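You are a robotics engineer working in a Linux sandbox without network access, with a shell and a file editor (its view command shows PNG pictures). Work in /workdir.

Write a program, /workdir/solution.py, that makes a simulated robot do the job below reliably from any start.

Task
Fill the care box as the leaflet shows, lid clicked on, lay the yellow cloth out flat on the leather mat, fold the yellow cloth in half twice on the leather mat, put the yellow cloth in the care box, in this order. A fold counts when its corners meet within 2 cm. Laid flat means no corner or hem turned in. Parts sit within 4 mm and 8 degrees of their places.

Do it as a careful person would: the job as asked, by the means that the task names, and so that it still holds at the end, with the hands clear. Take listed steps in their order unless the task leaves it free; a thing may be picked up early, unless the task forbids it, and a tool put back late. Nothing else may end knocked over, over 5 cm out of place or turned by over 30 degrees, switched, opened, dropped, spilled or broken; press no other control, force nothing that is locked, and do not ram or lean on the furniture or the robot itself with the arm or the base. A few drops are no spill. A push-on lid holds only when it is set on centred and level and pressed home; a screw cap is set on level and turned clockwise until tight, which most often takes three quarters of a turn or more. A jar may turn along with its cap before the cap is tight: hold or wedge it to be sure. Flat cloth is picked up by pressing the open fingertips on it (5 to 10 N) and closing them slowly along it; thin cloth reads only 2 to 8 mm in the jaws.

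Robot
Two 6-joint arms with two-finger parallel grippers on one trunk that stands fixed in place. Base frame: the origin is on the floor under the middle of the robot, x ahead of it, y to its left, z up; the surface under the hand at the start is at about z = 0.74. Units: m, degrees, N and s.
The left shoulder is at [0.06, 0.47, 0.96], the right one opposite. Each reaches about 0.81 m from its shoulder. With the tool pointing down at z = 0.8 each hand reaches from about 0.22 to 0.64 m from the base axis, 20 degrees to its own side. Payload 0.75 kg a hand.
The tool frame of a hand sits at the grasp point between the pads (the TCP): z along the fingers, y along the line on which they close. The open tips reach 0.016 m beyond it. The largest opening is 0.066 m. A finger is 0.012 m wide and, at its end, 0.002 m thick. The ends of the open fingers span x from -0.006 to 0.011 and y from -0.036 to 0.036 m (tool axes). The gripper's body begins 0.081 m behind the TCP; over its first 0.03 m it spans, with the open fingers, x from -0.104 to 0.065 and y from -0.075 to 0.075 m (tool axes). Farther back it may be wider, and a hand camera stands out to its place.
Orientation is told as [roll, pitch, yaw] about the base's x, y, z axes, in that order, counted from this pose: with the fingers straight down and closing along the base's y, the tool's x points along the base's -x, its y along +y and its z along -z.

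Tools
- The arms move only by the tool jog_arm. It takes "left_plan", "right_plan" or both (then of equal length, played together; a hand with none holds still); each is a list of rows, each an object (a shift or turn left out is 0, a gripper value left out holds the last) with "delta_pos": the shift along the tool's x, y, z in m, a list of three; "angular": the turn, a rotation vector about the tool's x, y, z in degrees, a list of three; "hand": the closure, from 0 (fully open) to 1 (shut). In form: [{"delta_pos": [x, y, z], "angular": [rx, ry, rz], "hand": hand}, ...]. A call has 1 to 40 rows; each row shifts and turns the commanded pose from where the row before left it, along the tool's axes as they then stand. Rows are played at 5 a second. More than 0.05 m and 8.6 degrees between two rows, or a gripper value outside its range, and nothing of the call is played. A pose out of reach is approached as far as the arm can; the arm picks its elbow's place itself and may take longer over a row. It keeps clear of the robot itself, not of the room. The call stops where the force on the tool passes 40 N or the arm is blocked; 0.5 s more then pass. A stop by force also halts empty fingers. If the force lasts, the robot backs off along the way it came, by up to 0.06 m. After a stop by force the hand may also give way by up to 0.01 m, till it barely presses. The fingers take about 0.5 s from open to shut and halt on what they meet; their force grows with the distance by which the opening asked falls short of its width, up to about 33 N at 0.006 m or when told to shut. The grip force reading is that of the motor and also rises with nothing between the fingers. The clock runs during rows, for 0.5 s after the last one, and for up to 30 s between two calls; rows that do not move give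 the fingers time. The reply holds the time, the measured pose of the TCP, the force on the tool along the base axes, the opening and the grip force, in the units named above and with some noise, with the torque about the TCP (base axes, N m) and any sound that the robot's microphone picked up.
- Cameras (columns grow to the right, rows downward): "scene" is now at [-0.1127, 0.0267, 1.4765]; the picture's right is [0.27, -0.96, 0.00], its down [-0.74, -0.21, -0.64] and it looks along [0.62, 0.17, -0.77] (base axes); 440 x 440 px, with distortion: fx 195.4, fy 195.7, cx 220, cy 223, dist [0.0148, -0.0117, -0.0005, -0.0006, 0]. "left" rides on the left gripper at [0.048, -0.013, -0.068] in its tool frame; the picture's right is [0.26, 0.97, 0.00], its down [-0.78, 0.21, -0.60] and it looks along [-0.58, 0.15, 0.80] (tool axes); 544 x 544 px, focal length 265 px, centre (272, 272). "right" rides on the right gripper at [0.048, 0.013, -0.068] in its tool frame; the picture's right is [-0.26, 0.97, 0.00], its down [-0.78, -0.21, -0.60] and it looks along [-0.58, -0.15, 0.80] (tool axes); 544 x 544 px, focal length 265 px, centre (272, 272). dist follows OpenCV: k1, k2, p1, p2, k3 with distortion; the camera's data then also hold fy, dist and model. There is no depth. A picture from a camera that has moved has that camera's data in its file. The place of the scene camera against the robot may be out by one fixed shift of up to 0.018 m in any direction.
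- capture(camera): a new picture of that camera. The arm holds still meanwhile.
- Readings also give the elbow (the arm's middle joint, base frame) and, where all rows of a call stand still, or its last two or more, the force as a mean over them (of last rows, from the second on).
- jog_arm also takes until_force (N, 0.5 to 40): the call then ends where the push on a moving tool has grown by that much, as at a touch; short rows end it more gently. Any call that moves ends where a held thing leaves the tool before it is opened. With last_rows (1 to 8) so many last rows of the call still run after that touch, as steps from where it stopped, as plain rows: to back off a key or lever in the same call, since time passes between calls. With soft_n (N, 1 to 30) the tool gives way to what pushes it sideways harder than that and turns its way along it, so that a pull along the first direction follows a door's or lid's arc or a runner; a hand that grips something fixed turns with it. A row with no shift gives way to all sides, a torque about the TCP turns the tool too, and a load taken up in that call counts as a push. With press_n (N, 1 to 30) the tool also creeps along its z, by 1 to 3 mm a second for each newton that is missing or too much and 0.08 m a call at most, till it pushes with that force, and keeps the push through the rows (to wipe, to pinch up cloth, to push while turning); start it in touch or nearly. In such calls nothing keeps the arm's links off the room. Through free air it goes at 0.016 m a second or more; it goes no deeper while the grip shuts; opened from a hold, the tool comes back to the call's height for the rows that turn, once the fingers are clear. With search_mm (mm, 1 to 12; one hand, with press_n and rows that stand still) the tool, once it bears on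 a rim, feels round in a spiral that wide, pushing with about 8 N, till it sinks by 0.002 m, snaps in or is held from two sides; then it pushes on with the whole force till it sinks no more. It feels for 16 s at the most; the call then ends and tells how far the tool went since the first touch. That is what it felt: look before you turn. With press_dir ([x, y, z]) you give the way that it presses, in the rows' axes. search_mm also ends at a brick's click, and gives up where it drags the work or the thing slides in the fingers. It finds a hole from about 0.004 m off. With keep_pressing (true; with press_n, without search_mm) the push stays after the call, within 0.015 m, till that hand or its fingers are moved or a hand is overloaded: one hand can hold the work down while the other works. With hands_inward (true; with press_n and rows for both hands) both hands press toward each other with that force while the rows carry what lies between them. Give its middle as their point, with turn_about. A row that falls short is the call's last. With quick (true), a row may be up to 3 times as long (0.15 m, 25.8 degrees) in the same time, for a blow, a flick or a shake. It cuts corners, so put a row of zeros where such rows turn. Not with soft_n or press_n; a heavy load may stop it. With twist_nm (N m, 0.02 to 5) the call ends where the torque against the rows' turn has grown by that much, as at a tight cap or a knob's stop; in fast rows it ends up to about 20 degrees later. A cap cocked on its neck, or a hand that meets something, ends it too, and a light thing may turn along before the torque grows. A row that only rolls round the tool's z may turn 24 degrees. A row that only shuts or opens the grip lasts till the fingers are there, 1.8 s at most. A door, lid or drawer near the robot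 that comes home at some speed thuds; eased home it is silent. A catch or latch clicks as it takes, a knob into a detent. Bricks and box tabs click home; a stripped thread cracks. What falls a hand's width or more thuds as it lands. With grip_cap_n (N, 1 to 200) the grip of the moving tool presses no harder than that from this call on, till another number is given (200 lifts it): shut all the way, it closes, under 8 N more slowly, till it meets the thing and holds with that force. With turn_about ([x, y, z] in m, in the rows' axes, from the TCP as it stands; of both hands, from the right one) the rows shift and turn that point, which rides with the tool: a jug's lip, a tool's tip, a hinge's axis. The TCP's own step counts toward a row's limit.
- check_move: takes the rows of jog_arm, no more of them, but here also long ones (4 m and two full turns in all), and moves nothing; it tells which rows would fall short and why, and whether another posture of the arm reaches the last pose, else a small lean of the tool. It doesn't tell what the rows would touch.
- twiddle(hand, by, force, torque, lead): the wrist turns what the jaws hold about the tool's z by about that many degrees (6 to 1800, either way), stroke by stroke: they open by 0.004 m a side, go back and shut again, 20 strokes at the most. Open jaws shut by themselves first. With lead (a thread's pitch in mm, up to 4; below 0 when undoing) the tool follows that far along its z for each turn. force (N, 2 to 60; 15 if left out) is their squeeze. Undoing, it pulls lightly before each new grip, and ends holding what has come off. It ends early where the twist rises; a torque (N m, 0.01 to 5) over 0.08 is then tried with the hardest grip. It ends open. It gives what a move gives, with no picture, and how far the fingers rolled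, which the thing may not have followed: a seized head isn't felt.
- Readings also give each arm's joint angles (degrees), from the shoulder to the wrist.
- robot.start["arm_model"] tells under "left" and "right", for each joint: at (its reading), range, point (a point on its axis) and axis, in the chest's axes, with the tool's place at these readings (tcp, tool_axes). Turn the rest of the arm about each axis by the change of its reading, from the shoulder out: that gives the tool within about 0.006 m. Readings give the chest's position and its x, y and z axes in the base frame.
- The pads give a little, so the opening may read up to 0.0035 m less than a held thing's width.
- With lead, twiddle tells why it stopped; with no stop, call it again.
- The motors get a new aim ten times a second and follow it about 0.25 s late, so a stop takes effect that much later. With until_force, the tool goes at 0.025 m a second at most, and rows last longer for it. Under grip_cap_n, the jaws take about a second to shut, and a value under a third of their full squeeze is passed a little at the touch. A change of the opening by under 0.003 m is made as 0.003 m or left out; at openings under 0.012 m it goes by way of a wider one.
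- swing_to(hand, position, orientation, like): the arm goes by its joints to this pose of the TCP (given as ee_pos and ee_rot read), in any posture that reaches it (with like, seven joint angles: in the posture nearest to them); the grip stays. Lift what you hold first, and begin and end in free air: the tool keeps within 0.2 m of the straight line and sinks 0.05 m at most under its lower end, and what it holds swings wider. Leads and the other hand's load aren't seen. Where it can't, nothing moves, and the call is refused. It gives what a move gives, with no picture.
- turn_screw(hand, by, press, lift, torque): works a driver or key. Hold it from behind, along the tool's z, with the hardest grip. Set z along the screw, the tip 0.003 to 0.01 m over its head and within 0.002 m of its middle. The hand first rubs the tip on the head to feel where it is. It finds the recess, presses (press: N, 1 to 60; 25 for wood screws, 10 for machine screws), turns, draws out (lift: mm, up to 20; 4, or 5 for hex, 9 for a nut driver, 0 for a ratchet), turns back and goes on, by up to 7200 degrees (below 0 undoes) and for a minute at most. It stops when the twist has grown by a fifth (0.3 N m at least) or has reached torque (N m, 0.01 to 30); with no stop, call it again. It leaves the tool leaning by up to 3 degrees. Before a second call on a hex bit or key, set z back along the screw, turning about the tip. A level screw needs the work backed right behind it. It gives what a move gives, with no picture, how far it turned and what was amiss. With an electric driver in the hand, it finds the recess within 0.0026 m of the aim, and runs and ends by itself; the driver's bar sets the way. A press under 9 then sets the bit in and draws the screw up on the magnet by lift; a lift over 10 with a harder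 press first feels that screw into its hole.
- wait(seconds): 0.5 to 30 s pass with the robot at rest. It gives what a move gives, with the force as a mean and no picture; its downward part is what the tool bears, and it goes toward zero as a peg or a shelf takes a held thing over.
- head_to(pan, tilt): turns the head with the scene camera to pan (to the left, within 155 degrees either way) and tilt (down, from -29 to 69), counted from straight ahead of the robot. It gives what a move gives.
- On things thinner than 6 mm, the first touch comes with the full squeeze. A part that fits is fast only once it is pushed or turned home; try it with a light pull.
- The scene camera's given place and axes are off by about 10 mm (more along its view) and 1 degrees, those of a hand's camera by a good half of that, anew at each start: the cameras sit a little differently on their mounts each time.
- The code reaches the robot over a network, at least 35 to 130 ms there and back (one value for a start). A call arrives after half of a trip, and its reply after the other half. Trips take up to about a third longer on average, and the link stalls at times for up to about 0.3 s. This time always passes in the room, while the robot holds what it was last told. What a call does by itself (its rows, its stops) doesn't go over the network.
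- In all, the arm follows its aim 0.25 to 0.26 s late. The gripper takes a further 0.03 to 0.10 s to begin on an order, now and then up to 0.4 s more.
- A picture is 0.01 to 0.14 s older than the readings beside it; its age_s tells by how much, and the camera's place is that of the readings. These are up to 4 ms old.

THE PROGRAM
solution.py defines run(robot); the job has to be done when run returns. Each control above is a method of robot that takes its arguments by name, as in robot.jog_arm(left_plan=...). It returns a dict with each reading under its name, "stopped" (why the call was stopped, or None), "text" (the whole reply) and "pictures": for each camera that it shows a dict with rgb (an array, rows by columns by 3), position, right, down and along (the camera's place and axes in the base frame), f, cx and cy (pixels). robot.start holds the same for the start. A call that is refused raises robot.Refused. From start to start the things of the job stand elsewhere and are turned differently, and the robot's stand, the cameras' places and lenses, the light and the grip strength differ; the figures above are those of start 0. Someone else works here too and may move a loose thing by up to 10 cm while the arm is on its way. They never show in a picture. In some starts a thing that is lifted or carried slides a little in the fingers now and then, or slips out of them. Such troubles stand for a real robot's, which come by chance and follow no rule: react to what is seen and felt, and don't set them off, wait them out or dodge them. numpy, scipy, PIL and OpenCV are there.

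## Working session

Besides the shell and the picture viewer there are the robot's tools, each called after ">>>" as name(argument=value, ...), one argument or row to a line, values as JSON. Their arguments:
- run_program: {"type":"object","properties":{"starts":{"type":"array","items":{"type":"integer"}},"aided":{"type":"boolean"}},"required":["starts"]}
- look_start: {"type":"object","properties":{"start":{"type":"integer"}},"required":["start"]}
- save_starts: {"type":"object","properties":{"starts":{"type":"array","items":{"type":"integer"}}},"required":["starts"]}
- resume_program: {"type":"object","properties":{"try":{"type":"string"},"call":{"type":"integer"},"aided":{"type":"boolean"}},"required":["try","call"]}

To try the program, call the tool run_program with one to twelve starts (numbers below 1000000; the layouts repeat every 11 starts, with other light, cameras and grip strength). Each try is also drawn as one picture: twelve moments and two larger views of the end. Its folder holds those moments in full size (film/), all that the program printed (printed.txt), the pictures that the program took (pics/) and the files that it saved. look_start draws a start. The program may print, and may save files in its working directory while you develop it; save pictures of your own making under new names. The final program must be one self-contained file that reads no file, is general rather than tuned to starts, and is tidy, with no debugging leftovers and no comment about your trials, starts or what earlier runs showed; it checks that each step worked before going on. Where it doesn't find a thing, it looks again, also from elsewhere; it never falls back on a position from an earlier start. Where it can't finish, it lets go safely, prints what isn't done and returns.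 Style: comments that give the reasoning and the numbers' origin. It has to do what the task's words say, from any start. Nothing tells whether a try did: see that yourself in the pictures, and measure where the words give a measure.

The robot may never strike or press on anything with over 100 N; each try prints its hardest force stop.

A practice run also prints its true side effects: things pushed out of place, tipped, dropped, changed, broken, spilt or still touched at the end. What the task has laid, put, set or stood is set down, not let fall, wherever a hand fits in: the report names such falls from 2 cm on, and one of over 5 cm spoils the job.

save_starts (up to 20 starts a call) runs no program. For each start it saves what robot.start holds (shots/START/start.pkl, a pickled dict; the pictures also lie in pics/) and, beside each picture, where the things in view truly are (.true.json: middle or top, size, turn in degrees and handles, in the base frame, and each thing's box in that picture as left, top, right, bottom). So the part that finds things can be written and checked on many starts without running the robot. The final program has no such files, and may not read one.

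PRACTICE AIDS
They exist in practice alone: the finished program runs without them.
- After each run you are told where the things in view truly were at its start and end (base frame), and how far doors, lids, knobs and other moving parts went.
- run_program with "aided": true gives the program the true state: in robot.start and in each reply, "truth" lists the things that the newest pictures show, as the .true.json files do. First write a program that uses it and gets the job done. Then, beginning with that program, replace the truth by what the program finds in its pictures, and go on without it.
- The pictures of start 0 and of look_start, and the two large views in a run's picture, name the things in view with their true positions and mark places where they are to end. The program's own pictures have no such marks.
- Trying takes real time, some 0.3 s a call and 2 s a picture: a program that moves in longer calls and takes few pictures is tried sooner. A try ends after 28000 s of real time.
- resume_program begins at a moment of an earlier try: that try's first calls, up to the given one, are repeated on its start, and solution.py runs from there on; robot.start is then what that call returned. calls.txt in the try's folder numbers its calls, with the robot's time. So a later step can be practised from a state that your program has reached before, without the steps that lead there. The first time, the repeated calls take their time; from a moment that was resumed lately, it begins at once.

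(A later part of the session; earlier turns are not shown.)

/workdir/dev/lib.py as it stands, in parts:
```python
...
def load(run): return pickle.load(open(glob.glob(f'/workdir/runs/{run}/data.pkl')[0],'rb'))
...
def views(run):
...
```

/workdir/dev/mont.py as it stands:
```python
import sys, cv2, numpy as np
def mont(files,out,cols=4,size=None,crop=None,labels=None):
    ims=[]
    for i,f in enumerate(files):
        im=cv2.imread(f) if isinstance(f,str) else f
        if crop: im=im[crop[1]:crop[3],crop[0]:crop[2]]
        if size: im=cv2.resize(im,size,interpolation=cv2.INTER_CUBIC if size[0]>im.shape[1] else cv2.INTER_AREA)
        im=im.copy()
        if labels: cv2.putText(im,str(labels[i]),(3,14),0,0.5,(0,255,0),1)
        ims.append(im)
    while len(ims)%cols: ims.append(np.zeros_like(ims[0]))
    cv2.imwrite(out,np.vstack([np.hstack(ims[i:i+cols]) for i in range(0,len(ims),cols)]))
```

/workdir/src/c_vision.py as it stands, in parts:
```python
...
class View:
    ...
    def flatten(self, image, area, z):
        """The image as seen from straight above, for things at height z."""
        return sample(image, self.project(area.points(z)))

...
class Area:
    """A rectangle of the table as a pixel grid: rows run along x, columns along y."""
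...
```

```bash
cd /workdir; cat src/b_motion.py; cat src/g_cloth_vision.py; cat dev/t_all.py
```

```text
# ----------------------------------------------------------------------------
# Arms
# ----------------------------------------------------------------------------
CLEAR_Z = 0.86       # the TCP, and a part that it holds, pass over all that lies about
PARKED = {"left": np.array([0.33, 0.47, 1.08]), "right": np.array([0.33, -0.42, 1.08])}


class Arm:
    """Closed-form model of one arm, and its true pose against the read one.

    The link sizes are those of robot.start["arm_model"].  The true joint angles
    differ from the read ones by an offset each, and the fingers sit a little off
    the TCP; `offsets` holds these nine numbers, which are fitted to pictures.
    """

    UPPER, UPPER_SKEW = np.hypot(0.06, 0.3), np.degrees(np.arctan2(0.06, 0.3))
    FORE, HAND = 0.3, 0.2
    REACH = 0.588        # shoulder to wrist; straight is 0.606, where the arm is limp

    def __init__(self, side, start):
        self.side = side
        self.sign = -1.0 if side == "left" else 1.0      # the arms mirror each other
        self.shoulder = np.add(start["arm_model"][side]["point"][1], start["chest position"]).round(3)
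        self.offsets = np.zeros(9)

    def forward(self, q):
        base = about_z(self.sign * q[0])
        fore = base @ about_y(q[1] + q[2])
        axes = fore @ about_z(self.sign * q[3]) @ about_y(q[4]) @ about_z(self.sign * q[5])
        elbow = self.shoulder + self.UPPER * (base @ about_y(q[1] + self.UPPER_SKEW))[:, 2]
        return elbow + self.FORE * fore[:, 2] + self.HAND * axes[:, 2], axes

    def stretch(self, pos, axes):
        """Distance from the shoulder to the wrist."""
        return norm(pos - self.HAND * axes[:, 2] - self.shoulder)

    def inverse(self, pos, axes):
        """Joint angles with the elbow up and the forearm rolled by less than a quarter turn."""
        wrist = pos - self.HAND * axes[:, 2] - self.shoulder
        a, b = self.UPPER, self.FORE
        bend = np.arccos(np.clip((wrist @ wrist - a * a - b * b) / (2 * a * b), -1, 1))
        upper = np.degrees(np.arctan2(np.hypot(wrist[0], wrist[1]), wrist[2])
                           - np.arctan2(b * np.sin(bend), a + b * np.cos(bend)))
        bend = np.degrees(bend)
        m = (about_z(bearing(wrist)) @ about_y(upper + bend)).T @ axes
        roll = wrap(bearing(m[:, 2]), 180)
        m = about_z(-roll) @ m
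        return np.array([self.sign * bearing(wrist), upper - self.UPPER_SKEW, bend + self.UPPER_SKEW,
                         self.sign * roll, bearing([m[2, 2], m[0, 2]]), self.sign * bearing([m[1, 1], m[1, 0]])])

    def shifted(self, pos, axes, by):
        """The pose after each joint has turned `by` further."""
        q = self.inverse(pos, axes)
        (p0, a0), (p1, a1) = self.forward(q), self.forward(q + by)
        return pos + p1 - p0, a1 @ a0.T @ axes

    def true_pose(self, pos, axes):
        pos, axes = self.shifted(pos, axes, self.offsets[:6])
        return pos + axes @ self.offsets[6:], axes

    def read_pose(self, pos, axes):
        return self.shifted(pos - axes @ self.offsets[6:], axes, -self.offsets[:6])

    def outward(self, pos):
        """Bearing of a place from the shoulder."""
        return bearing(np.asarray(pos)[:2] - self.shoulder[:2])

    def reaches(self, pos, axes):
        """Within reach, with some degrees to spare.  The wrist may be straight only in the arm's plane."""
        q = self.inverse(pos, axes)
        return (0.2 < self.stretch(pos, axes) <= self.REACH and q[1] < 69 and q[4] < 120 and abs(q[5]) < 168
                and abs(q[3]) < (70 if q[4] > 15 else 3))

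    def leaning(self, tip, yaw, level=False, least=0.0, reach=REACH):
        """The most upright tool axes that bring the fingertips to `tip`.

        With `level` the hand leans about its closing line only, so that both
        fingertips are equally high.
        """
        toward = self.outward(tip)
        if level:
            toward = yaw if abs(wrap(yaw - toward)) <= 90 else yaw + 180
        for tilt in np.arange(least, 70, 1.0):
            axes = attitude(yaw, tilt, toward)
            pos = tip - TIP * axes[:, 2]
            if self.stretch(pos, axes) <= reach and self.inverse(pos, axes)[1] < 67:
                break
        return axes


class Body:
    """Moves the hands between true poses.

    jog_arm takes steps from the commanded pose, so that pose is tracked here.
    Each joint's command leads the way it goes by its friction (`lead`, -1 to 1),
    and carries a `trim` for what the readings show to be left over.
    """

    def __init__(self, robot):
        self.robot = robot
        self.state, self.heard, self.short = robot.start, "", False
        self.arms = {h: Arm(h, robot.start) for h in HANDS}
        self.command, self.aim, self.trim, self.lead, self.angles, self.pressed_at = {}, {}, {}, {}, {}, {}
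        for hand in HANDS:
            self.resync(hand)

    def reading(self, hand):
        turn = Rotation.from_euler("xyz", self.state[hand + "_ee_rot"], degrees=True)
        return np.array(self.state[hand + "_ee_pos"]), turn.as_matrix() @ FINGERS_DOWN

    def pose(self, hand):
        return self.arms[hand].true_pose(*self.reading(hand))

    def fingertips(self, hand):
        pos, axes = self.pose(hand)
        return pos + TIP * axes[:, 2]

    def width(self, hand):
        return self.state[hand + "_width"]

    def resync(self, hand):
        """After a stop the command stands where the tool does."""
        self.command[hand] = self.reading(hand)
        self.aim[hand] = self.pose(hand)
        self.angles[hand] = self.arms[hand].inverse(*self.reading(hand))
        self.trim[hand], self.lead[hand], self.pressed_at[hand] = np.zeros(6), np.zeros(6), np.inf

    def line(self, hand, start, goal, step, turn=7.0, count=None):
        """Poses along a straight line; the roll goes the way the wrist can turn."""
        arm, ends = self.arms[hand], []
        for pos, axes in (start, goal):
            yaw, tilt, toward = attitude_parts(axes)
            out = arm.outward(pos - arm.HAND * axes[:, 2])
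            ends.append(np.r_[pos, out + wrap(yaw - out), tilt * heading(toward)[:2]])
        gap = ends[1] - ends[0]
        count = count or int(np.ceil(max(norm(gap[:3]) / step, norm(gap[3:]) / turn, 1)))
        points = [ends[0] + gap * k / count for k in range(1, count + 1)]
        return [(v[:3], attitude(v[3], norm(v[4:]), bearing(v[4:]))) for v in points]

    def rows(self, hand, poses):
        """jog_arm rows for true poses; advances the tracked command."""
        arm, trim, rows = self.arms[hand], self.trim[hand], []
        for pos, axes in poses:
            self.aim[hand] = (pos, axes)
            pos, axes = arm.read_pose(pos, axes)
            angles = arm.inverse(pos, axes) + trim
            self.lead[hand] = np.clip(self.lead[hand] + wrap(angles - self.angles[hand]) / 0.2, -1, 1)
            self.angles[hand] = angles
            # The shoulder's friction and sag grow with the load, so with the reach.
            out = norm((pos - arm.shoulder)[:2])
            friction = np.array([0.08, 0.1 + 1.1 * out, 0.2, 0.15, 0.15, 0.05])
            sag = np.array([0, max(2.4 * out - 0.55, 0), 0, 0, 0, 0])
            pos, axes = arm.shifted(pos, axes, trim + self.lead[hand] * friction - sag)
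            beyond = arm.stretch(pos, axes) - 0.600      # a command out of reach would be lost
            if beyond > 0:
                pos = pos - beyond * unit(pos - arm.HAND * axes[:, 2] - arm.shoulder)
            last_pos, last_axes = self.command[hand]
            shift, turn = last_axes.T @ (pos - last_pos), rot_vec(last_axes.T @ axes)
            shift *= min(1.0, 0.049 / max(norm(shift), 1e-9))         # a row's limits
            turn *= min(1.0, np.radians(8.4) / max(norm(turn), 1e-9))
            self.command[hand] = (last_pos + last_axes @ shift, last_axes @ rot(turn))
            rows.append({"delta_pos": shift.tolist(), "angular": np.degrees(turn).tolist()})
        return rows

    def play(self, plans, **options):
        """Plays rows for one or both hands.  Returns whether they ended early."""
        count = max(len(rows) for rows in plans.values())
        for first in range(0, count, 40):
            size = min(40, count - first)
            call = {h + "_plan": (rows[first:first + size] + [{}] * size)[:size] for h, rows in plans.items()}
            self.state = self.robot.jog_arm(**call, **options)
            self.heard += self.state.get("heard") or ""
            if self.state["stopped"]:
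                break
        # A row that falls short ends the call for both hands, and only the distance left over tells of it.
        # The height is not known while a press has moved the command.
        self.short = any(norm((self.command[hand][0] - self.reading(hand)[0])
                              * [1, 1, "press_n" not in options and self.pressed_at[hand] == np.inf]) > 0.04 for hand in plans)
        if self.short and not self.state["stopped"] and "until_force" not in options: note("SHORT", [(h, (1000 * self.pose(h)[0]).round().tolist(), (1000 * self.aim[h][0]).round().tolist()) for h in plans])
        for hand in plans:
            height = self.pose(hand)[0][2]
            sunk = (height - self.aim[hand][0][2]) * UP
            if self.state["stopped"] or self.short:
                self.resync(hand)
            elif "press_n" in options or height > self.pressed_at[hand] + 0.005:
                # A press moves the command down by itself; how far past the contact shows once the hand has risen.
                self.command[hand] = self.command[hand][0] + sunk, self.command[hand][1]
                self.pressed_at[hand] = np.inf
                if "press_n" in options:
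                    self.aim[hand], self.pressed_at[hand] = raised(self.aim[hand], sunk[2]), height
                    self.angles[hand] = self.arms[hand].inverse(*self.arms[hand].read_pose(*self.aim[hand])) + self.trim[hand]
        return self.state["stopped"] or self.short

    def move(self, hand, *way, step=0.04, opening=None, **options):
        """Moves one hand through (position, axes) way points."""
        poses = []
        for pos, axes in way:
            start = poses[-1] if poses else self.aim[hand]
            poses += self.line(hand, start, (np.asarray(pos, float), axes), step)
        rows = self.rows(hand, poses)
        if opening is not None:
            rows[0]["hand"] = 1 - opening / MAX_OPEN
        return self.play({hand: rows}, **options)

    def shift(self, hand, by, **options):
        pos, axes = self.aim[hand]
        return self.move(hand, (pos + by, axes), **options)

    def move_both(self, *way, step=0.03, **options):
        """Moves both hands in step through {hand: (position, axes)} way points."""
        poses, last = {h: [] for h in HANDS}, dict(self.aim)
        for goal in way:
            goal = {h: (np.asarray(goal[h][0], float), goal[h][1]) for h in HANDS}
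            count = max(len(self.line(h, last[h], goal[h], step)) for h in HANDS)
            for hand in HANDS:
                poses[hand] += self.line(hand, last[hand], goal[hand], step, count=count)
            last = goal
        return self.play({h: self.rows(h, poses[h]) for h in HANDS}, **options)

    def settle(self, *hands, within=0.0015, tries=4):
        """Trims the command until the hands are read at their aims."""
        for _ in range(tries):
            plans = {}
            for hand in hands:
                arm, (pos, axes), (now, now_axes) = self.arms[hand], self.aim[hand], self.pose(hand)
                if norm(pos - now) > within or norm(rot_vec(axes @ now_axes.T)) > 7 * within:
                    miss = wrap(arm.inverse(pos, axes) - arm.inverse(now, now_axes))
                    self.trim[hand] = np.clip(self.trim[hand] + 0.8 * miss, -4, 4)
                    plans[hand] = self.rows(hand, [self.aim[hand]])
            if not plans:
                return
            self.play(plans)

    def set_opening(self, hands, opening, rows=1, **options):
        plans = {}
        for hand in hands:
            widths = np.linspace(self.width(hand), opening, rows + 1)[1:]
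            plans[hand] = [{"hand": float(np.clip(1 - w / MAX_OPEN, 0, 1))} for w in widths]
        return self.play(plans, **options)

    def shut(self, hand, force):
        """Closes the fingers and returns the width of what they meet."""
        self.play({hand: [{"hand": 1.0}]}, grip_cap_n=force)
        self.play({hand: [{}]})
        return self.width(hand)

    def press(self, hand, force, rows, **options):
        """Plays rows while the hand presses straight down."""
        down = self.reading(hand)[1].T @ -UP
        return self.play({hand: rows}, press_n=force, press_dir=down.tolist(), **options)

    def lower(self, hand, pose, above=0.004, within=0.001):
        """Comes down to a pose, squaring up the hand a little above it."""
        stopped = self.move(hand, raised(pose, above), step=0.02)
        self.settle(hand, within=within)
        return stopped or self.move(hand, pose, step=0.006)

    def back_off(self, *hands):
        """Lets go without flinging anything, and rises clear."""
        for hand in hands:
            self.set_opening([hand], min(self.width(hand) + 0.014, MAX_OPEN))
        apart = at_height(self.aim["left"][0] - self.aim["right"][0], 0)
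        if norm(apart) < 0.25:                  # side by side, they would block each other's way up
            self.move_both({hand: (self.aim[hand][0] - 0.06 * self.arms[hand].sign * unit(apart) + 0.02 * UP, self.aim[hand][1])
                            for hand in HANDS})
        for hand in hands:
            if self.aim[hand][0][2] < CLEAR_Z - 0.01:
                self.move(hand, (at_height(self.aim[hand][0], CLEAR_Z), self.aim[hand][1]), step=0.02)
        self.set_opening(hands, MAX_OPEN, grip_cap_n=200)

    def travel(self, hand, pos, axes, **options):
        """Goes to a pose by way of a height that clears everything on the table."""
        (now, now_axes), way = self.aim[hand], []
        if norm((pos - now)[:2]) > 0.03 or norm(rot_vec(now_axes.T @ axes)) > 0.3:
            if now[2] < CLEAR_Z - 0.01:
                way.append((at_height(now, CLEAR_Z), now_axes))
            if pos[2] < CLEAR_Z - 0.01:
                way.append((at_height(pos, CLEAR_Z), axes))
        return self.move(hand, *way, (pos, axes), **options)

    def park(self, *hands):
        """Takes the hands out of the scene camera's view of the table."""
        for attempt in range(3):
            plans = {}
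            for hand in hands or HANDS:
                (now, axes), goal = self.aim[hand], (PARKED[hand], attitude(0))
                if norm(now - goal[0]) > 0.03:
                    above = at_height(now, max(now[2], CLEAR_Z + 0.04)), axes
                    if attempt:                 # it is stuck at the edge of its room: first back to the middle of it
                        out = self.arms[hand].outward(now)
                        inside = np.clip(norm((now - self.arms[hand].shoulder)[:2]), 0.35, 0.5) * heading(out)
                        inside = at_height(self.arms[hand].shoulder + inside, above[0][2])
                        above = np.maximum(inside, [0.3, -1, 0]), attitude(out)
                    plans[hand] = self.rows(hand, self.line(hand, self.aim[hand], above, 0.04)
                                            + self.line(hand, above, goal, 0.045))
            if not plans or not self.play(plans):
                return


# ----------------------------------------------------------------------------
# Seeing the cloth
# ----------------------------------------------------------------------------
CLOTH_SIDE = 0.298
CORNER_WAYS = np.array([[-1, -1, 0], [1, -1, 0], [1, 1, 0], [-1, 1, 0]])     # near right, far right, far left, near left


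class Corner:
    """A tip of the cloth's outline, the directions of its two hems, anticlockwise, and whether it is sharp and square."""

    def __init__(self, tip, hems, z, square):
        self.tip, self.hems, self.square = at_height(tip, z), [at_height(hem, 0) for hem in hems], square


def outlines(mask, area):
    """The outlines of a mask's patches, anticlockwise, a point to the millimetre."""
    found = []
    for contour in cv2.findContours(np.uint8(mask > 0.5), cv2.RETR_EXTERNAL, cv2.CHAIN_APPROX_NONE)[0]:
        if cv2.contourArea(contour) * area.cell ** 2 > 0.03 ** 2:
            cols, rows = contour[::-1, 0].T
            points = ndimage.gaussian_filter1d(area.place(rows, cols), 1.0, axis=0, mode="wrap")
            run = np.r_[0, np.cumsum(np.linalg.norm(np.diff(points, axis=0), axis=1))]
            along = np.arange(0, run[-1], 0.001)
            points = np.stack([np.interp(along, run, points[:, i]) for i in (0, 1)], 1)
            found.append(points if cv2.contourArea(np.float32(points), oriented=True) > 0 else points[::-1])
    return found


def cross(a, b):
    return a[..., 0] * b[..., 1] - a[..., 1] * b[..., 0]


def inner_angles(points, arm):
    """The angle at each point of an outline, between the points `arm` millimetres before and after it."""
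    ahead, behind = np.roll(points, -arm, 0) - points, np.roll(points, arm, 0) - points
    return np.degrees(np.arctan2(cross(ahead, behind), (ahead * behind).sum(1))) % 360


def seen_corners(view, area, z):
    """The tips of the cloth's outline."""
    corners = []
    hidden = view.flatten(view.mask("dark") * (1 - view.mask("cloth")) - 1, area, z) > -0.5
    hidden = cv2.dilate(cv2.morphologyEx(np.uint8(hidden), cv2.MORPH_OPEN, np.ones((7, 7))), np.ones((7, 7)))
    for points in outlines(view.flatten(view.mask("cloth"), area, z), area):
        seen = area.look_up(hidden, points) == 0
        angle = inner_angles(points, 14)
        for i in np.flatnonzero((angle == ndimage.minimum_filter1d(angle, 21, mode="wrap")) & (angle < 155)):
            if not seen[np.arange(i - 16, i + 17) % len(points)].all():
                continue
            lines, lengths = [], []
            for way in (1, -1):
                side = points[(i + way * np.arange(3, 40)) % len(points)]
                middle = side[:20].mean(0)
                along = np.linalg.svd(side[:20] - middle)[2][0]
                along *= np.sign(along @ (middle - points[i]))
                astray = abs(cross(along, side - middle)) > 0.001 + 0.00012 * np.arange(len(side))
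                lengths.append(0.003 + 0.001 * np.argmax(np.r_[astray, True]))
                lines.append((middle, along))
            (p, a), (q, b) = lines
            between = np.degrees(np.arctan2(cross(a, b), a @ b))
            tip = p + a * cross(q - p, b) / (cross(a, b) or 1.0)
            if min(lengths) > 0.018 and 55 < between < 120 and norm(tip - points[i]) < 0.004:
                corners.append(Corner(tip, [a, b], z, True))
            else:
                corners.append(Corner(points[i], [heading(bearing(a + b) + turn) for turn in (-40, 40)], z, False))
    return corners


class Sheet:
    """The cloth's outline from above, taken as a quadrilateral."""

    def __init__(self, views, area, z):
        weights = [cv2.erode(view.shows(area, z), np.ones((9, 9))) for view in views]
        mask = sum(w * view.flatten(view.mask("cloth"), area, z) for w, view in zip(weights, views))
        patches = outlines(cv2.GaussianBlur(mask / (sum(weights) + 1e-6), (0, 0), 1.0), area)
        if not patches:
            raise Miss("the cloth is not to be seen")
        flat = np.float32(max(patches, key=len))
        self.outline = np.c_[flat, np.full(len(flat), z)]
        moments = cv2.moments(flat * 1000)
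        self.share = moments["m00"] / (1000 * CLOTH_SIDE) ** 2          # of the whole cloth's area
        self.centre = np.array([moments["m10"] / moments["m00"] / 1000, moments["m01"] / moments["m00"] / 1000, z])
        self.yaw = wrap(cv2.minAreaRect(flat * 1000)[2], 90)
        self.ahead, self.left = heading(self.yaw), heading(self.yaw + 90)
        farthest = (self.outline @ about_z(self.yaw) @ CORNER_WAYS.T).argmax(0)
        self.corners, self.angles = self.outline[farthest], inner_angles(flat, 25)[farthest]
        self.sides = np.linalg.norm(np.roll(self.corners, -1, 0) - self.corners, axis=1)
        self.diagonals = np.linalg.norm(self.corners[:2] - self.corners[2:], axis=1)

    def is_rectangle(self, depth, width, within):
        return (abs(self.sides - [depth, width, depth, width]).max() < within
                and abs(self.diagonals - np.hypot(depth, width)).max() < 1.2 * within)

    def edge(self, point, outward):
        """Where the line through a point leaves the outline, in the direction `outward`."""
        near = self.outline[abs(cross(outward, self.outline - point)) < 0.006]
        beyond = (near - point) @ outward
        if not len(near):
            raise Miss("the cloth is out of shape")
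        return at_height(point, self.centre[2]) + outward * np.median(beyond[beyond > beyond.max() - 0.01])
from ex import *
def tr(x,tag):
    """true corners by the newest picture"""
    if not x.r.truth: return
    c=[o for o in x.r.truth if o['name']=='yellow cloth']
    if not c: return note('TRUE',tag,'unseen')
    c=c[0]; C=np.array(c['own_corners'])
    g=lambda i,j:((C[i]-C[j])[:2]*1000).round().astype(int).tolist()
    note('TRUE',tag,(C*1000).round().astype(int).tolist(),c.get('lies_open'),c.get('top_z'),'' if tag=='flat' else [g(0,3),g(1,2)]+([] if tag=='once' else [g(0,1),g(3,2)]))
def kit(x):
    k=Kit(x.b,x.e)
    for part in (TIN,LID,BRUSH):
        k.fill(part); note('IN',part.name)
    x.b.park(); note('KIT DONE')
def cloth(x):
    c=Cloth(x.b,x.e); c.stow(c.fold()); tr(x,'in'); x.b.park()
```

```bash
cd /workdir; cat dev/n2.sh dev/k5.py; cat runs/152_start11/notes.txt | cut -c1-220; echo; cat runs/152_start11/printed.txt | tail -5; echo; tail -12 runs/152_start6/notes.txt | cut -c1-220; tail -8 runs/152_start6/calls.txt | cut -c1-250; sed -n 1,45p src/d_things.py
```

```text
#!/bin/bash
# n2.sh RUN pattern [tail]: chosen notes, one line per start
for d in $(ls -d /workdir/runs/$1_start* | sort -t t -k3 -n); do echo -n "== ${d##*start}: "; grep "$2" $d/notes.txt | tail -${3:-20} | sed 's/, /,/g; s/  */ /g; s/^[0-9]* //; s/^\(once\|twice\|spun\|flat\).*TRUE/\1/; s/width 0.0*/w/; s/^P //'"; s/'//g" | cut -c1-120 | tr '\n' '|'; echo; done
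"""k5.py RUNS: per run pleat close-ups and the end from above"""
import sys,re; sys.path.insert(0,'/workdir/dev')
from lib import *
ims=[];lab=[];N=int(sys.argv[4]) if len(sys.argv)>4 else 300
for r in [q for a in sys.argv[1].split(',') for q in sorted(glob.glob(f'/workdir/runs/{a}'+('' if '_' in a else '_*')))]:
    n=r.split('/')[-1]; d,V=views(n); tags=[p['tag'] for p in d['pics']]
    for t in sys.argv[2].split(','):
        if t=='end':
            if 'probe end' not in tags: ims.append(np.zeros((N,N,3),np.uint8)); lab.append(''); continue
            i=tags.index('probe end'); c=np.array(T(d['pics'][i]['truth'],'yellow cloth')['centre'])[:2]; v=V(i-1); A=Area(c-0.12,c+0.12,0.24/N)
            im=np.clip(v.flatten(v.rgb,A,0.745),0,255).astype(np.uint8)[::-1,::-1,::-1].copy(); l='end'
        elif t.startswith('S'):
            if 'probe '+t[1:] not in tags: ims.append(np.zeros((N,N,3),np.uint8)); lab.append(''); continue
            i=tags.index('probe '+t[1:]); c=V(i).project(np.array([[0.43,0.13,0.8]]))[0].astype(int); im=np.ascontiguousarray(d['pics'][i]['rgb'][c[1]-45:c[1]+45,c[0]-45:c[0]+45,::-1]); l=t
        else:
            wide=t.startswith('W'); t=t[wide:]
            if 'snap '+t not in tags: ims.append(np.zeros((N,N,3),np.uint8)); lab.append(''); continue
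            p=d['pics'][tags.index('snap '+t)]; im=(p['rgb'] if wide else p['rgb'][90:310,190:410])[...,::-1].astype(np.float32)/255
            im=(np.clip(im/np.percentile(im,99.5),0,1)**0.6*255).astype(np.uint8); l=t+' %.1f'%(1000*p['state'][p['cam']+'_width'])
        ims.append(cv2.resize(im,(N,N),interpolation=cv2.INTER_CUBIC if im.shape[0]<N else cv2.INTER_AREA)); lab.append(n.replace('start','')+' '+l)
mont(ims,'/workdir/dev/m.png',cols=int(sys.argv[3]),size=(N,N),labels=lab)
92    tips [[488.0, -225.0], [319.0, -149.0]]
92 rough [ 0.394 -0.155  0.748] 0.22
96    take left [318.0, -146.0] True [22, -79]
103    pinch left [ 0.9 -4.2 -0.7] 31 0
104    width 0.0
109    take left [295.0, -157.0] True [28, -76]
116    pinch left [ 2.5 -3.3 -1.1] 31 0
117    width 0.0
122    take left [281.0, -173.0] True [33, -71]
129    pinch left [ 0.4 -3.  -1. ] 35 0
130    width 0.0
132 a corner of the cloth was not gripped; trying again
148    tips [[459.0, -198.0], [271.0, -193.0]]
148 rough [ 0.359 -0.178  0.748] 0.25
151    take right [458.0, -198.0] True [158, -115]
158    pinch right [ 1.5  1.8 -1.7] 0 0
159    width 0.0023
168    take left [327.0, 44.0] True [-21, -136]
175    pinch left [ 3.3 -1.5  0. ] 0 0
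176    width 0.0027
179    line 0.244
185    take left [451.0, 91.0] True [175, 96]
192    pinch left [ 0.8 -0.8  0.4] 0 0
193    width 0.0023
196    line 0.258
208    take left [395.0, 74.0] False [79, -1]
215    pinch left [ 1.8 -1.6  1. ] 0 0
216    width 0.0023
219    line 0.242
222 no corner of the cloth was found; trying again
226 Traceback (most recent call last):
  File "/workdir/dev/ex.py", line 66, in run
    try: go(x)
         ~~^^^
  File "/workdir/dev/t_x1.py", line 33, in go
    s=c.lay_out(True,2)
  File "/workdir/src/i_cloth.py", line 318, in lay_out
    raise Trouble("the cloth does not lie flat")
lib.Trouble: the cloth does not lie flat


Trouble('the cloth does not lie flat')

    fold2(c,c.fold_once(s),i)
            ~~~~~~~~~~~^^^
  File "/workdir/src/i_cloth.py", line 384, in fold_once
    self.drape(self.ridge({hand: self.body.pose(hand) for hand in HANDS}), 0.1, 15)
    ~~~~~~~~~~^^^^^^^^^^^^^^^^^^^^^^^^^^^^^^^^^^^^^^^^^^^^^^^^^^^^^^^^^^^^^^^^^^^^^
  File "/workdir/src/i_cloth.py", line 368, in drape
    self.carry(both(-back, 0.155, lean), step=0.015)
    ~~~~~~~~~~^^^^^^^^^^^^^^^^^^^^^^^^^^^^^^^^^^^^^^
  File "/workdir/src/i_cloth.py", line 95, in carry
    raise Miss("the cloth slipped")
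lib.Miss: the cloth slipped

135 200.0 s jog_arm
136 200.7 s jog_arm
137 201.7 s jog_arm
138 203.3 s jog_arm
139 207.8 s jog_arm
140 210.6 s jog_arm
141 210.7 s capture
142 213.2 s jog_arm
# ----------------------------------------------------------------------------
# The things of the job.  Sizes were measured in close pictures.
# ----------------------------------------------------------------------------
TABLE_Z = 0.74                                 # as told; refined by the survey
MAT_SIZE, MAT_THICK = np.array([0.39, 0.365]), 0.002
BOX_SIZE, BOX_HEIGHT, BOX_FLOOR = np.array([0.216, 0.29]), 0.022, 0.004
POCKET, POCKET_RADIUS = np.array([-0.0657, 0.105]), 0.0268       # in the box's own axes
SLOT, SLOT_SIZE = np.array([0.0435, 0.105]), np.array([0.1076, 0.0256])
TRAY, TRAY_SIZE = np.array([0.0, -0.037]), np.array([0.204, 0.204])

MAT_EDGES = rectangle((0, 0), MAT_SIZE, 0.0, 0.012)
BOX_EDGES = rectangle((0, 0), BOX_SIZE, 0.0, 0.01)
RECESS_EDGES = [np.concatenate(part) for part in zip(
    circle(POCKET, POCKET_RADIUS, 0.0, 32), rectangle(SLOT, SLOT_SIZE, 0.0, 0.008),
    rectangle(TRAY, TRAY_SIZE, 0.0, 0.014))]


def frame(values):
    """Place and axes from x, y, z, yaw and, if given, a small lean about x and y."""
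    lean = rot(np.radians([values[4], values[5], 0])) if len(values) > 4 else np.eye(3)
    return np.array(values[:3]), lean @ about_z(values[3])


def placed(values, points):
    pos, axes = frame(values)
    points = np.asarray(points, float)
    if points.shape[-1] == 2:
        points = np.concatenate([points, 0 * points[..., :1]], -1)
    return pos + points @ axes.T


class Edges:
    """Edge points of a thing, in its own axes, and where a picture shows them."""

    def __init__(self, *parts):
        self.points, self.pixels, self.normals = (np.concatenate(p) for p in zip(*parts))

    def misses(self, view, values):
        return ((view.project(placed(values, self.points)) - self.pixels) * self.normals).sum(1)


def trace(view, values, edges, reach, inner, outer, keep=None, least=1e-6, **step):
    """Finds level edges of a thing near where `values` puts them."""
    points, outward = placed(values, edges[0]), edges[1] @ frame(values)[1].T
    at, normals, seen = view.across(points, np.cross(UP, outward), outward)
```

```bash
cd /workdir; dev/n2.sh 152 'tips\|take' 4; sed -n 1,30p runs/152_start6/notes.txt | cut -c1-160 | head -22; cat dev/ex.py | head -90
```

```text
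== 0: tips [[487.0,-225.0],[318.0,-148.0]]|take left [319.0,-147.0] True [23,-78]|take left [286.0,-175.0] True [40,-65]|take right [455.0,-236.0] True [115,-155]|
== 1: tips [[494.0,-221.0],[324.0,-148.0]]|take left [326.0,-145.0] True [23,-78]|take right [453.0,-238.0] True [107,-172]|
== 2: tips [[496.0,-230.0],[327.0,-153.0]]|take left [325.0,-151.0] True [22,-79]|take right [463.0,-234.0] True [120,-160]|
== 3: tips [[491.0,-223.0],[321.0,-147.0]]|take left [319.0,-148.0] True [23,-78]|take right [469.0,-233.0] True [120,-155]|
== 5: tips [[498.0,-223.0],[327.0,-148.0]]|take left [326.0,-147.0] True [23,-78]|take right [478.0,-227.0] True [124,-153]|
== 6: tips [[490.0,-226.0],[321.0,-150.0]]|take left [322.0,-148.0] True [23,-78]|take right [468.0,-234.0] True [117,-156]|
== 8: tips [[491.0,-173.0],[322.0,-97.0]]|take left [322.0,-96.0] True [24,-79]|take right [473.0,-172.0] True [127,-159]|
== 9: tips [[492.0,-228.0],[323.0,-152.0]]|take left [325.0,-150.0] True [22,-79]|take right [470.0,-236.0] True [123,-159]|
== 10: tips [[493.0,-226.0],[324.0,-152.0]]|take left [324.0,-149.0] True [20,-79]|take right [468.0,-232.0] True [124,-154]|
== 11: take right [458.0,-198.0] True [158,-115]|take left [327.0,44.0] True [-21,-136]|take left [451.0,91.0] True [175,96]|take left [395.0,74.0] False [79,-1]|
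== 12: tips [[494.0,-221.0],[324.0,-148.0]]|take left [325.0,-146.0] True [24,-77]|take right [473.0,-225.0] True [127,-149]|
== 16: tips [[496.0,-223.0],[327.0,-148.0]]|take left [325.0,-147.0] True [22,-78]|take right [479.0,-228.0] True [123,-151]|
36    tips [[490.0, -226.0], [321.0, -150.0]]
36 rough [ 0.395 -0.156  0.748] 0.21
40    take left [322.0, -148.0] True [23, -78]
47    pinch left [ 0.9 -4.1 -0.1] 32 0
48    width 0.0019
52    take right [468.0, -234.0] True [117, -156]
59    pinch right [ 2.4  0.9 -2.6] 0 0
60    width 0.0022
60    yaws {'right': np.float64(-90.00000000000003), 'left': np.float64(-90.0)}
86 flat 0.968 [286, 291, 294, 285] [418, 399] [99, 100, 98, 106] [430, 181] -1 TRUE 0.97 z748 [285, 287, 293, 295, 400, 420]
108 taut 0.966 [288, 293, 290, 289] [405, 415] [100, 97, 99, 104] [435, 186] 0 TRUE 0.96 z748 [407, 416]
115    pinch left [0.4 1.9 1. ] 0 0
116 STOP 116 in row 6 (left hand): the held thing left the tool
117    width 0.0019
138    pinch right [ 3.1 -0.6 -1. ] 24 2
139    width 0.0018
141    P up A [437, 341] D [-5, -4] CB [-13, -2] 911
142 STOP 142 in row 7 (right hand): the held thing left the tool
142 Traceback (most recent call last):
  File "/workdir/dev/ex.py", line 66, in run
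    try: go(x)
         ~~^^^
"""dev harness: Body+Eyes with logging, and state kept for resume_program"""
import sys; sys.path.insert(0,'/workdir/dev')
from lib import *
import lib,os,re,traceback
START=int(re.search(r'start(\d+)',os.getcwd()).group(1)) if 'start' in os.getcwd() else -1
class Rec:
    def __init__(s,robot): s.r=robot; s.start=robot.start; s.Refused=robot.Refused; s.pics=[]; s.state=robot.start; s.truth=None; s.tag=''; s.n=0; s.last={}
    def capture(s,camera):
        r=s.r.capture(camera=camera); s.n+=1; pic=r['pictures'][camera]; pic['cam']=camera; pic['tag']=s.tag or ' '.join(f.name for f in traceback.extract_stack()[-5:-2] if f.name not in('go','run','shoot'))[-22:]; pic['n']=s.n
        pic['state']={k:v for k,v in s.state.items() if k not in('pictures','truth','text')}
        pic['truth']=s.truth=r.get('truth'); s.pics.append(pic); return r
    def __getattr__(s,k):
        f=getattr(s.r,k)
        def g(**a):
            s.n+=1; s.state=f(**a)
            if s.state.get('stopped') and 'until_force' not in a and 'search_mm' not in a: note('STOP',s.n,s.state['stopped'].split(';')[0][8:90])
            odd=[l for l in s.state.get('text','').split('\n') if l and not l.startswith(('left','right','chest','head','time','heard','stopped','stops so far'))and 'stops so far' not in l]
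            if odd and not s.state.get('stopped'): note('TEXT',odd,[k for k in s.state if not k.startswith(('left','right','chest','head','t','pic','stopped'))])
            if s.state.get('heard'): note('HEARD',s.n,s.state['heard'])
            return s.state
        return g
def calstate(e): return dict(off={h:e.body.arms[h].offsets for h in HANDS},cams={n:(c.error,c.grey,getattr(c,'mount',None)) for n,c in e.cameras.items()},fingers={n:c.fingers for n,c in e.cameras.items()},mat=e.mat,box=e.box)
def restore(c,arms,cams):
    for h in HANDS: arms[h].offsets=c['off'][h]
    for n,(a,b,m) in c['cams'].items(): cams[n].error=a; cams[n].grey=b; cams[n].mount=m
    for n,f in c.get('fingers',{}).items(): cams[n].fingers=f
class LBody(Body):
    def play(s,plans,**o):
        before={h:s.reading(h) for h in plans}; cmd={h:s.command[h] for h in plans}
        r=Body.play(s,plans,**o)
        s.__dict__.setdefault('log',[]).extend(dict(h=h,n=s.robot.n,cmd=cmd[h],before=before[h],read=s.reading(h),o=o,stop=r,rows=len(plans[h])) for h in plans)
        return r
    def settle(s,*hands,**k):
        n=s.robot.n; m0=[s.aim[h][0]-s.pose(h)[0] for h in hands]; Body.settle(s,*hands,**k)
        s.__dict__.setdefault('slog',[]).extend((h,s.robot.n-n,m,s.aim[h][0]-s.pose(h)[0],k) for h,m in zip(hands,m0))
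class X:
    def __init__(s,robot,survey=False):
        s0=pickle.load(open('/workdir/shots/0/start.pkl','rb'))
        if len(robot.start.get('pictures',{}))<3:
            st=dict(robot.start)
            if 'left_ee_pos' not in st: st=dict(robot.wait(seconds=0.5))
            st['arm_model']=s0['arm_model']; st['pictures']=s0['pictures']; robot.start=st
        s.r=REC[0]=Rec(robot); lib.print=note; s.b=LBody(s.r); s.e=Eyes(s.b); f=f'/workdir/dev/cal/{START}.pkl'
        if os.path.exists(f) and not survey:
            c=pickle.load(open(f,'rb')); restore(c,s.b.arms,s.e.cameras); s.e.mat=c['mat']; s.e.box=c['box']
            for h in HANDS: s.b.resync(h)
            s.b.park() if robot.start['time']==0 else 0
            if robot.start['time']==0: s.b.state=s.r.head_to(pan=12,tilt=53)
        else:
            s.e.survey(); pickle.dump(calstate(s.e),open(f,"wb"))
    def cap(s,cam,tag=''):
        s.r.tag=tag; v=View(s.r.capture(camera=cam)['pictures'][cam],s.e.cameras[cam]); s.r.tag=''; return v
    def T(s,name): return T(s.r.truth,name)
    def cloth(s,tag=''):
        s.cap('scene',tag); c=s.T('yellow cloth'); C=np.array(c['own_corners'])
        print(s.r.n,tag,'cloth',(C*1000).round().astype(int).tolist(),c.get('lies_open'),c.get('top_z'),{k:v for k,v in c.items() if k not in('own_corners','lies_open','top_z','name','corners','box','centre')} or '')
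        s.off=s.e.mat[:3]-np.array([0.455,0.195+0.05*(START%11==8),0.742]); return C+s.off[:C.shape[1]]
    def st(s,h,tag=''):
        S=s.b.state; print(s.r.n,tag,h,'t',S['time'],'tip',s.b.fingertips(h),'F',S[h+'_wrist_force'],'w',S[h+'_width'],S[h+'_finger_force'],{k:v for k,v in S.items() if not k.startswith(('left','right','chest','head','t','pic','stopped'))} or '')
    def save(s): pickle.dump({'pics':s.r.pics,'start':s.r.start,'cal':calstate(s.e),'log':s.b.__dict__.get('log'),'slog':s.b.__dict__.get('slog')},open('data.pkl','wb'))
    def P(s,h,tip,yaw,least=0,R=None,level=False):
        tip=np.array(tip,float); R=s.b.arms[h].leaning(tip,yaw,level,least) if R is None else R; return tip-TIP*R[:,2],R
def main(go,**k):
    def run(robot):
        x=X(robot,**k)
        try: go(x)
        except Exception as e: note(traceback.format_exc()); print(repr(e))
        finally: x.save()
    return run
def pinch(x,h,p,yaw,w=0.036,zt=0.741,press=6,n=6,cap=False,R=None,least=0,roll=0,sweep=0,soft=None,tag='',gcap=200,wend=0.0):
    b=x.b; A=b.arms[h]; A.REACH=0.575; pos,R=x.P(h,at_height(p,zt),yaw,R=R,level=True,least=least); del A.REACH
    R=R@rot([np.radians(roll-sweep),0,0]); cx=0.004-0.0045*np.clip(R[2,0]/0.15,-1,1); pos=at_height(p,zt)-TIP*R[:,2]-cx*R[:,0]
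    b.travel(h,pos+0.03*UP,R,opening=w); b.move(h,(pos+0.012*UP,R),step=0.02); b.settle(h,within=0.001,tries=3)
    b.move(h,(pos+0.001*UP,R),step=0.01)
    o=dict(press_n=press,press_dir=(R.T@-UP).tolist())
    if soft: o['soft_n']=soft
    b.play({h:[{}]*5},**o)
    a=b.pose(h)[1]; t0=b.fingertips(h)+cx*a[:,0]; F=b.state[h+'_wrist_force'][2]
    if cap==True: x.cap(h,'pressed')
    o.pop('soft_n',0); w0=b.width(h)
    rows=[{'hand':float(1-(wend+(w0-wend)*(1-k/n))/MAX_OPEN)} for k in range(1,n+1)]; o['grip_cap_n']=gcap
    if sweep:
        for r in rows[:n*2//3]: r['angular']=[2*sweep/(n*2//3),0,0]
        o['turn_about']=[0,0,TIP]
    if b.play({h:rows},**o): b.play({h:[rows[-1],{}]},**o)
    a2=b.pose(h)[1]
    print(x.r.n,tag,h[0],'tilt %.0f roll %.1f>%.1f'%(attitude_parts(R)[1],-np.degrees(a[2,1]),-np.degrees(a2[2,1])),(1000*(t0-at_height(p,zt))).round().astype(int),'F',F,'W',b.width(h),b.state[h+'_finger_force'])
    if cap: x.cap(h,tag or 'closed')
    return 0.0007<b.width(h)<0.025
def tipdir(x,view,c,z=0.742,r=0.03):
```

```bash
cd /workdir; python3 - <<'E'
import sys; sys.path.insert(0,'dev')
from lib import *
d=load('152_start6'); print(d.keys())
L=d.get('log') or d.get('calls')
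for c in L[-5:]:
    print({k:(v if k not in('args',) else '') for k,v in c.items()} if isinstance(c,dict) else [str(x)[:900] for x in c])
E
```

```text
dict_keys(['pics', 'start', 'cal', 'log', 'slog'])
{'h': 'right', 'n': 139, 'cmd': (array([0.438, 0.047, 0.755]), array([[ 0.027, -1.   , -0.014],
       [-0.915, -0.03 ,  0.402],
       [-0.402,  0.002, -0.916]])), 'before': (array([0.433, 0.047, 0.757]), array([[ 0.027, -1.   , -0.01 ],
       [-0.921, -0.029,  0.389],
       [-0.389, -0.002, -0.921]])), 'read': (array([0.435, 0.049, 0.757]), array([[ 0.026, -1.   , -0.006],
       [-0.915, -0.026,  0.402],
       [-0.402, -0.005, -0.916]])), 'o': {'press_n': 7, 'press_dir': [0.3891239501402063, 0.0016077710185854466, 0.9211840025204704], 'grip_cap_n': 15}, 'stop': False, 'rows': 8}
{'h': 'left', 'n': 140, 'cmd': (array([0.436, 0.314, 0.927]), array([[-0.051,  0.99 ,  0.131],
       [ 0.999,  0.05 ,  0.013],
       [ 0.007,  0.132, -0.991]])), 'before': (array([0.435, 0.314, 0.759]), array([[-0.044,  0.999,  0.024],
       [ 0.999,  0.043,  0.013],
       [ 0.012,  0.024, -1.   ]])), 'read': (array([0.433, 0.315, 0.913]), array([[-0.054,  0.992,  0.11 ],
       [ 0.998,  0.052,  0.022],
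       [ 0.016,  0.111, -0.994]])), 'o': {}, 'stop': False, 'rows': 11}
{'h': 'right', 'n': 140, 'cmd': (array([0.442, 0.052, 0.933]), array([[ 0.067, -0.994,  0.09 ],
       [-0.9  , -0.021,  0.435],
       [-0.43 , -0.111, -0.896]])), 'before': (array([0.435, 0.049, 0.757]), array([[ 0.026, -1.   , -0.006],
       [-0.915, -0.026,  0.402],
       [-0.402, -0.005, -0.916]])), 'read': (array([0.436, 0.05 , 0.901]), array([[ 0.05 , -0.996,  0.07 ],
       [-0.921, -0.019,  0.39 ],
       [-0.388, -0.084, -0.918]])), 'o': {}, 'stop': False, 'rows': 11}
{'h': 'left', 'n': 142, 'cmd': (array([0.533, 0.315, 0.915]), array([[-0.05 ,  0.956,  0.29 ],
       [ 0.999,  0.047,  0.017],
       [ 0.003,  0.29 , -0.957]])), 'before': (array([0.433, 0.315, 0.913]), array([[-0.054,  0.992,  0.11 ],
       [ 0.998,  0.052,  0.022],
       [ 0.016,  0.111, -0.994]])), 'read': (array([0.519, 0.316, 0.916]), array([[-0.049,  0.963,  0.264],
       [ 0.999,  0.047,  0.013],
       [-0.   ,  0.264, -0.965]])), 'o': {}, 'stop': 'stopped in row 7 (right hand): the held thing left the tool; the commanded pose is now the measured one', 'rows': 7}
{'h': 'right', 'n': 142, 'cmd': (array([0.538, 0.05 , 0.908]), array([[ 0.191, -0.921,  0.339],
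       [-0.841,  0.025,  0.54 ],
       [-0.506, -0.389, -0.77 ]])), 'before': (array([0.436, 0.05 , 0.901]), array([[ 0.05 , -0.996,  0.07 ],
       [-0.921, -0.019,  0.39 ],
       [-0.388, -0.084, -0.918]])), 'read': (array([0.52 , 0.047, 0.915]), array([[ 0.171, -0.937,  0.304],
       [-0.861,  0.008,  0.508],
       [-0.479, -0.349, -0.806]])), 'o': {}, 'stop': 'stopped in row 7 (right hand): the held thing left the tool; the commanded pose is now the measured one', 'rows': 7}
```

```bash
cd /workdir; ls runs/152_start6 runs/152_start6/film | head -30; grep -l "held thing left" runs/1[3-5]*/notes.txt | wc -l; ls -d runs/1[3-5]* | wc -l; grep -h -B0 -A1 "held thing left" runs/1[3-5]*/notes.txt | grep -v "^--" | cut -c1-90 | awk '/STOP/{s=$0;next}{print s" => "$0}' | sed 's/the held thing left the tool//' | grep -v width | cut -c1-120| head -30; grep -c . /dev/null; for d in runs/1[3-5]*; do grep -q "cloth slipped" $d/notes.txt 2>/dev/null && echo $d; done
```

```text
runs/152_start6:
calls.txt
data.pkl
film
film.png
notes.txt
pics
printed.txt
solution.py

runs/152_start6/film:
00_0s.png
01_15s.png
02_28s.png
03_38s.png
04_60s.png
05_80s.png
06_99s.png
07_117s.png
08_142s.png
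09_161s.png
10_191s.png
11_213s.png
17
55
9 STOP 9 in row 6 (left hand):  => 14 T 54 14 7 w 2.2>2.2 [27, -12, 1, 27]
24 STOP 24 in row 6 (left hand):  => 29 T 44 22 7 w 1.7>1.7 [-2, -17, -2, -1]
142 STOP 142 in row 7 (right hand):  => 142 Traceback (most recent call last):
0
runs/136_start4
runs/145_start9
runs/152_start1
runs/152_start3
runs/152_start6
```

```bash
cd /workdir; for d in runs/136_start4 runs/145_start9 runs/152_start1 runs/152_start3; do echo $d; grep -B3 Traceback $d/notes.txt | cut -c1-200; done; python3 -c "
import cv2
a=cv2.imread('runs/152_start6/film/11_213s.png'); print(a.shape); cv2.imwrite('dev/m.png',cv2.resize(a,None,fx=700/a.shape[1],fy=700/a.shape[1]))"
```

```text
runs/136_start4
0 {'dl': 35, 'dr': 15, 'low': 0.01, 'more': 0.02}
4    P up A [437, 193] D [9, 2] B [27, 0, 11] C [25, 0, 3] 923
5 SHORT [('left', [447.0, 184.0, 837.0], [366.0, 200.0, 770.0]), ('right', [425.0, 71.0, 825.0], [350.0, 90.0, 772.0])]
5 Traceback (most recent call last):
runs/145_start9
171    width 0.0034
176    P up A [403, 215] D [11, -15] B [37, -24, -11] C [35, -18, -17] 931
177 SHORT [('left', [466.0, 187.0, 927.0], [327.0, 170.0, 765.0]), ('right', [477.0, 82.0, 929.0], [343.0, 58.0, 763.0])]
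177 Traceback (most recent call last):
runs/152_start1
241    width 0.0
261    pinch right [-2.2 -0.  -1.3] 35 2
262    width 0.0
263 Traceback (most recent call last):
runs/152_start3
262    width 0.0023
266    P up A [427, 187] D [-7, -13] B [33, 14, 16] C [32, 20, 17] 921
269 SHORT [('left', [314.0, 209.0, 777.0], [321.0, 191.0, 764.0]), ('right', [305.0, 71.0, 776.0], [316.0, 71.0, 763.0])]
269 Traceback (most recent call last):
(400, 640, 3)
```

View /workdir/dev/m.png

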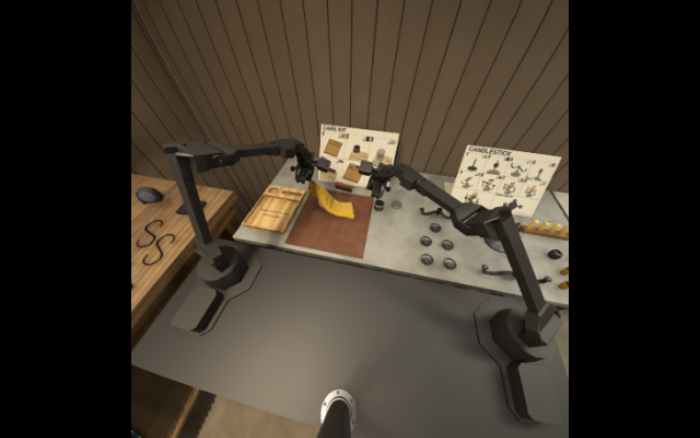

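```bash
cd /workdir; python3 - <<'E'
import sys; sys.path.insert(0,'dev')
from lib import *
d,V=views('152_start11'); ims=[];lab=[]
for i,p in enumerate(d['pics']):
    if p['n']>160 and (p['cam']=='scene' or p['n'] in range(180,186) or p['n'] in range(197,209)):
        v=V(i); A=Area((0.2,-0.15),(0.7,0.45),0.0015)
        c=[o for o in p['truth'] if o['name']=='yellow cloth']
        im=np.clip(v.flatten(v.rgb,A,0.745),0,255).astype(np.uint8)[::-1,::-1,::-1].copy()
        if c:
            C=np.array(c[0]['own_corners']); print(p['n'],p['cam'],(C*1000).round().astype(int).tolist(),c[0]['top_z'])
            for k,q in enumerate(C): cv2.putText(im,'ABCD'[k],(int((0.45-q[1])/0.0015)-4,int((0.7-q[0])/0.0015)+4),0,0.5,(255,0,0),2)
        ims.append(im); lab.append('%d %s'%(p['n'],p['cam']))
print(ims[0].shape)
mont(ims[:8],'dev/m.png',cols=4,size=(400,333),labels=lab[:8])
E
```

```text
165 scene [[184, -69, 687], [291, -63, 741], [345, 35, 743], [339, -133, 741]] 0.781
179 scene [[447, 92, 757], [327, 287, 743], [377, 338, 780], [327, 330, 746]] 0.79
185 left [[447, 92, 757], [326, 286, 743], [362, 339, 754], [327, 330, 746]] 0.784
196 scene [[355, 344, 765], [445, 274, 743], [389, 75, 759], [414, 246, 742]] 0.807
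202 left [[356, 318, 749], [445, 274, 743], [388, 75, 759], [414, 246, 742]] 0.804
205 left [[356, 318, 749], [445, 274, 743], [388, 75, 759], [414, 246, 742]] 0.804
208 left [[356, 318, 749], [445, 274, 743], [388, 75, 759], [414, 246, 742]] 0.804
219 scene [[373, 89, 766], [270, 223, 743], [360, 349, 781], [337, 314, 742]] 0.782
(334, 401, 3)
```

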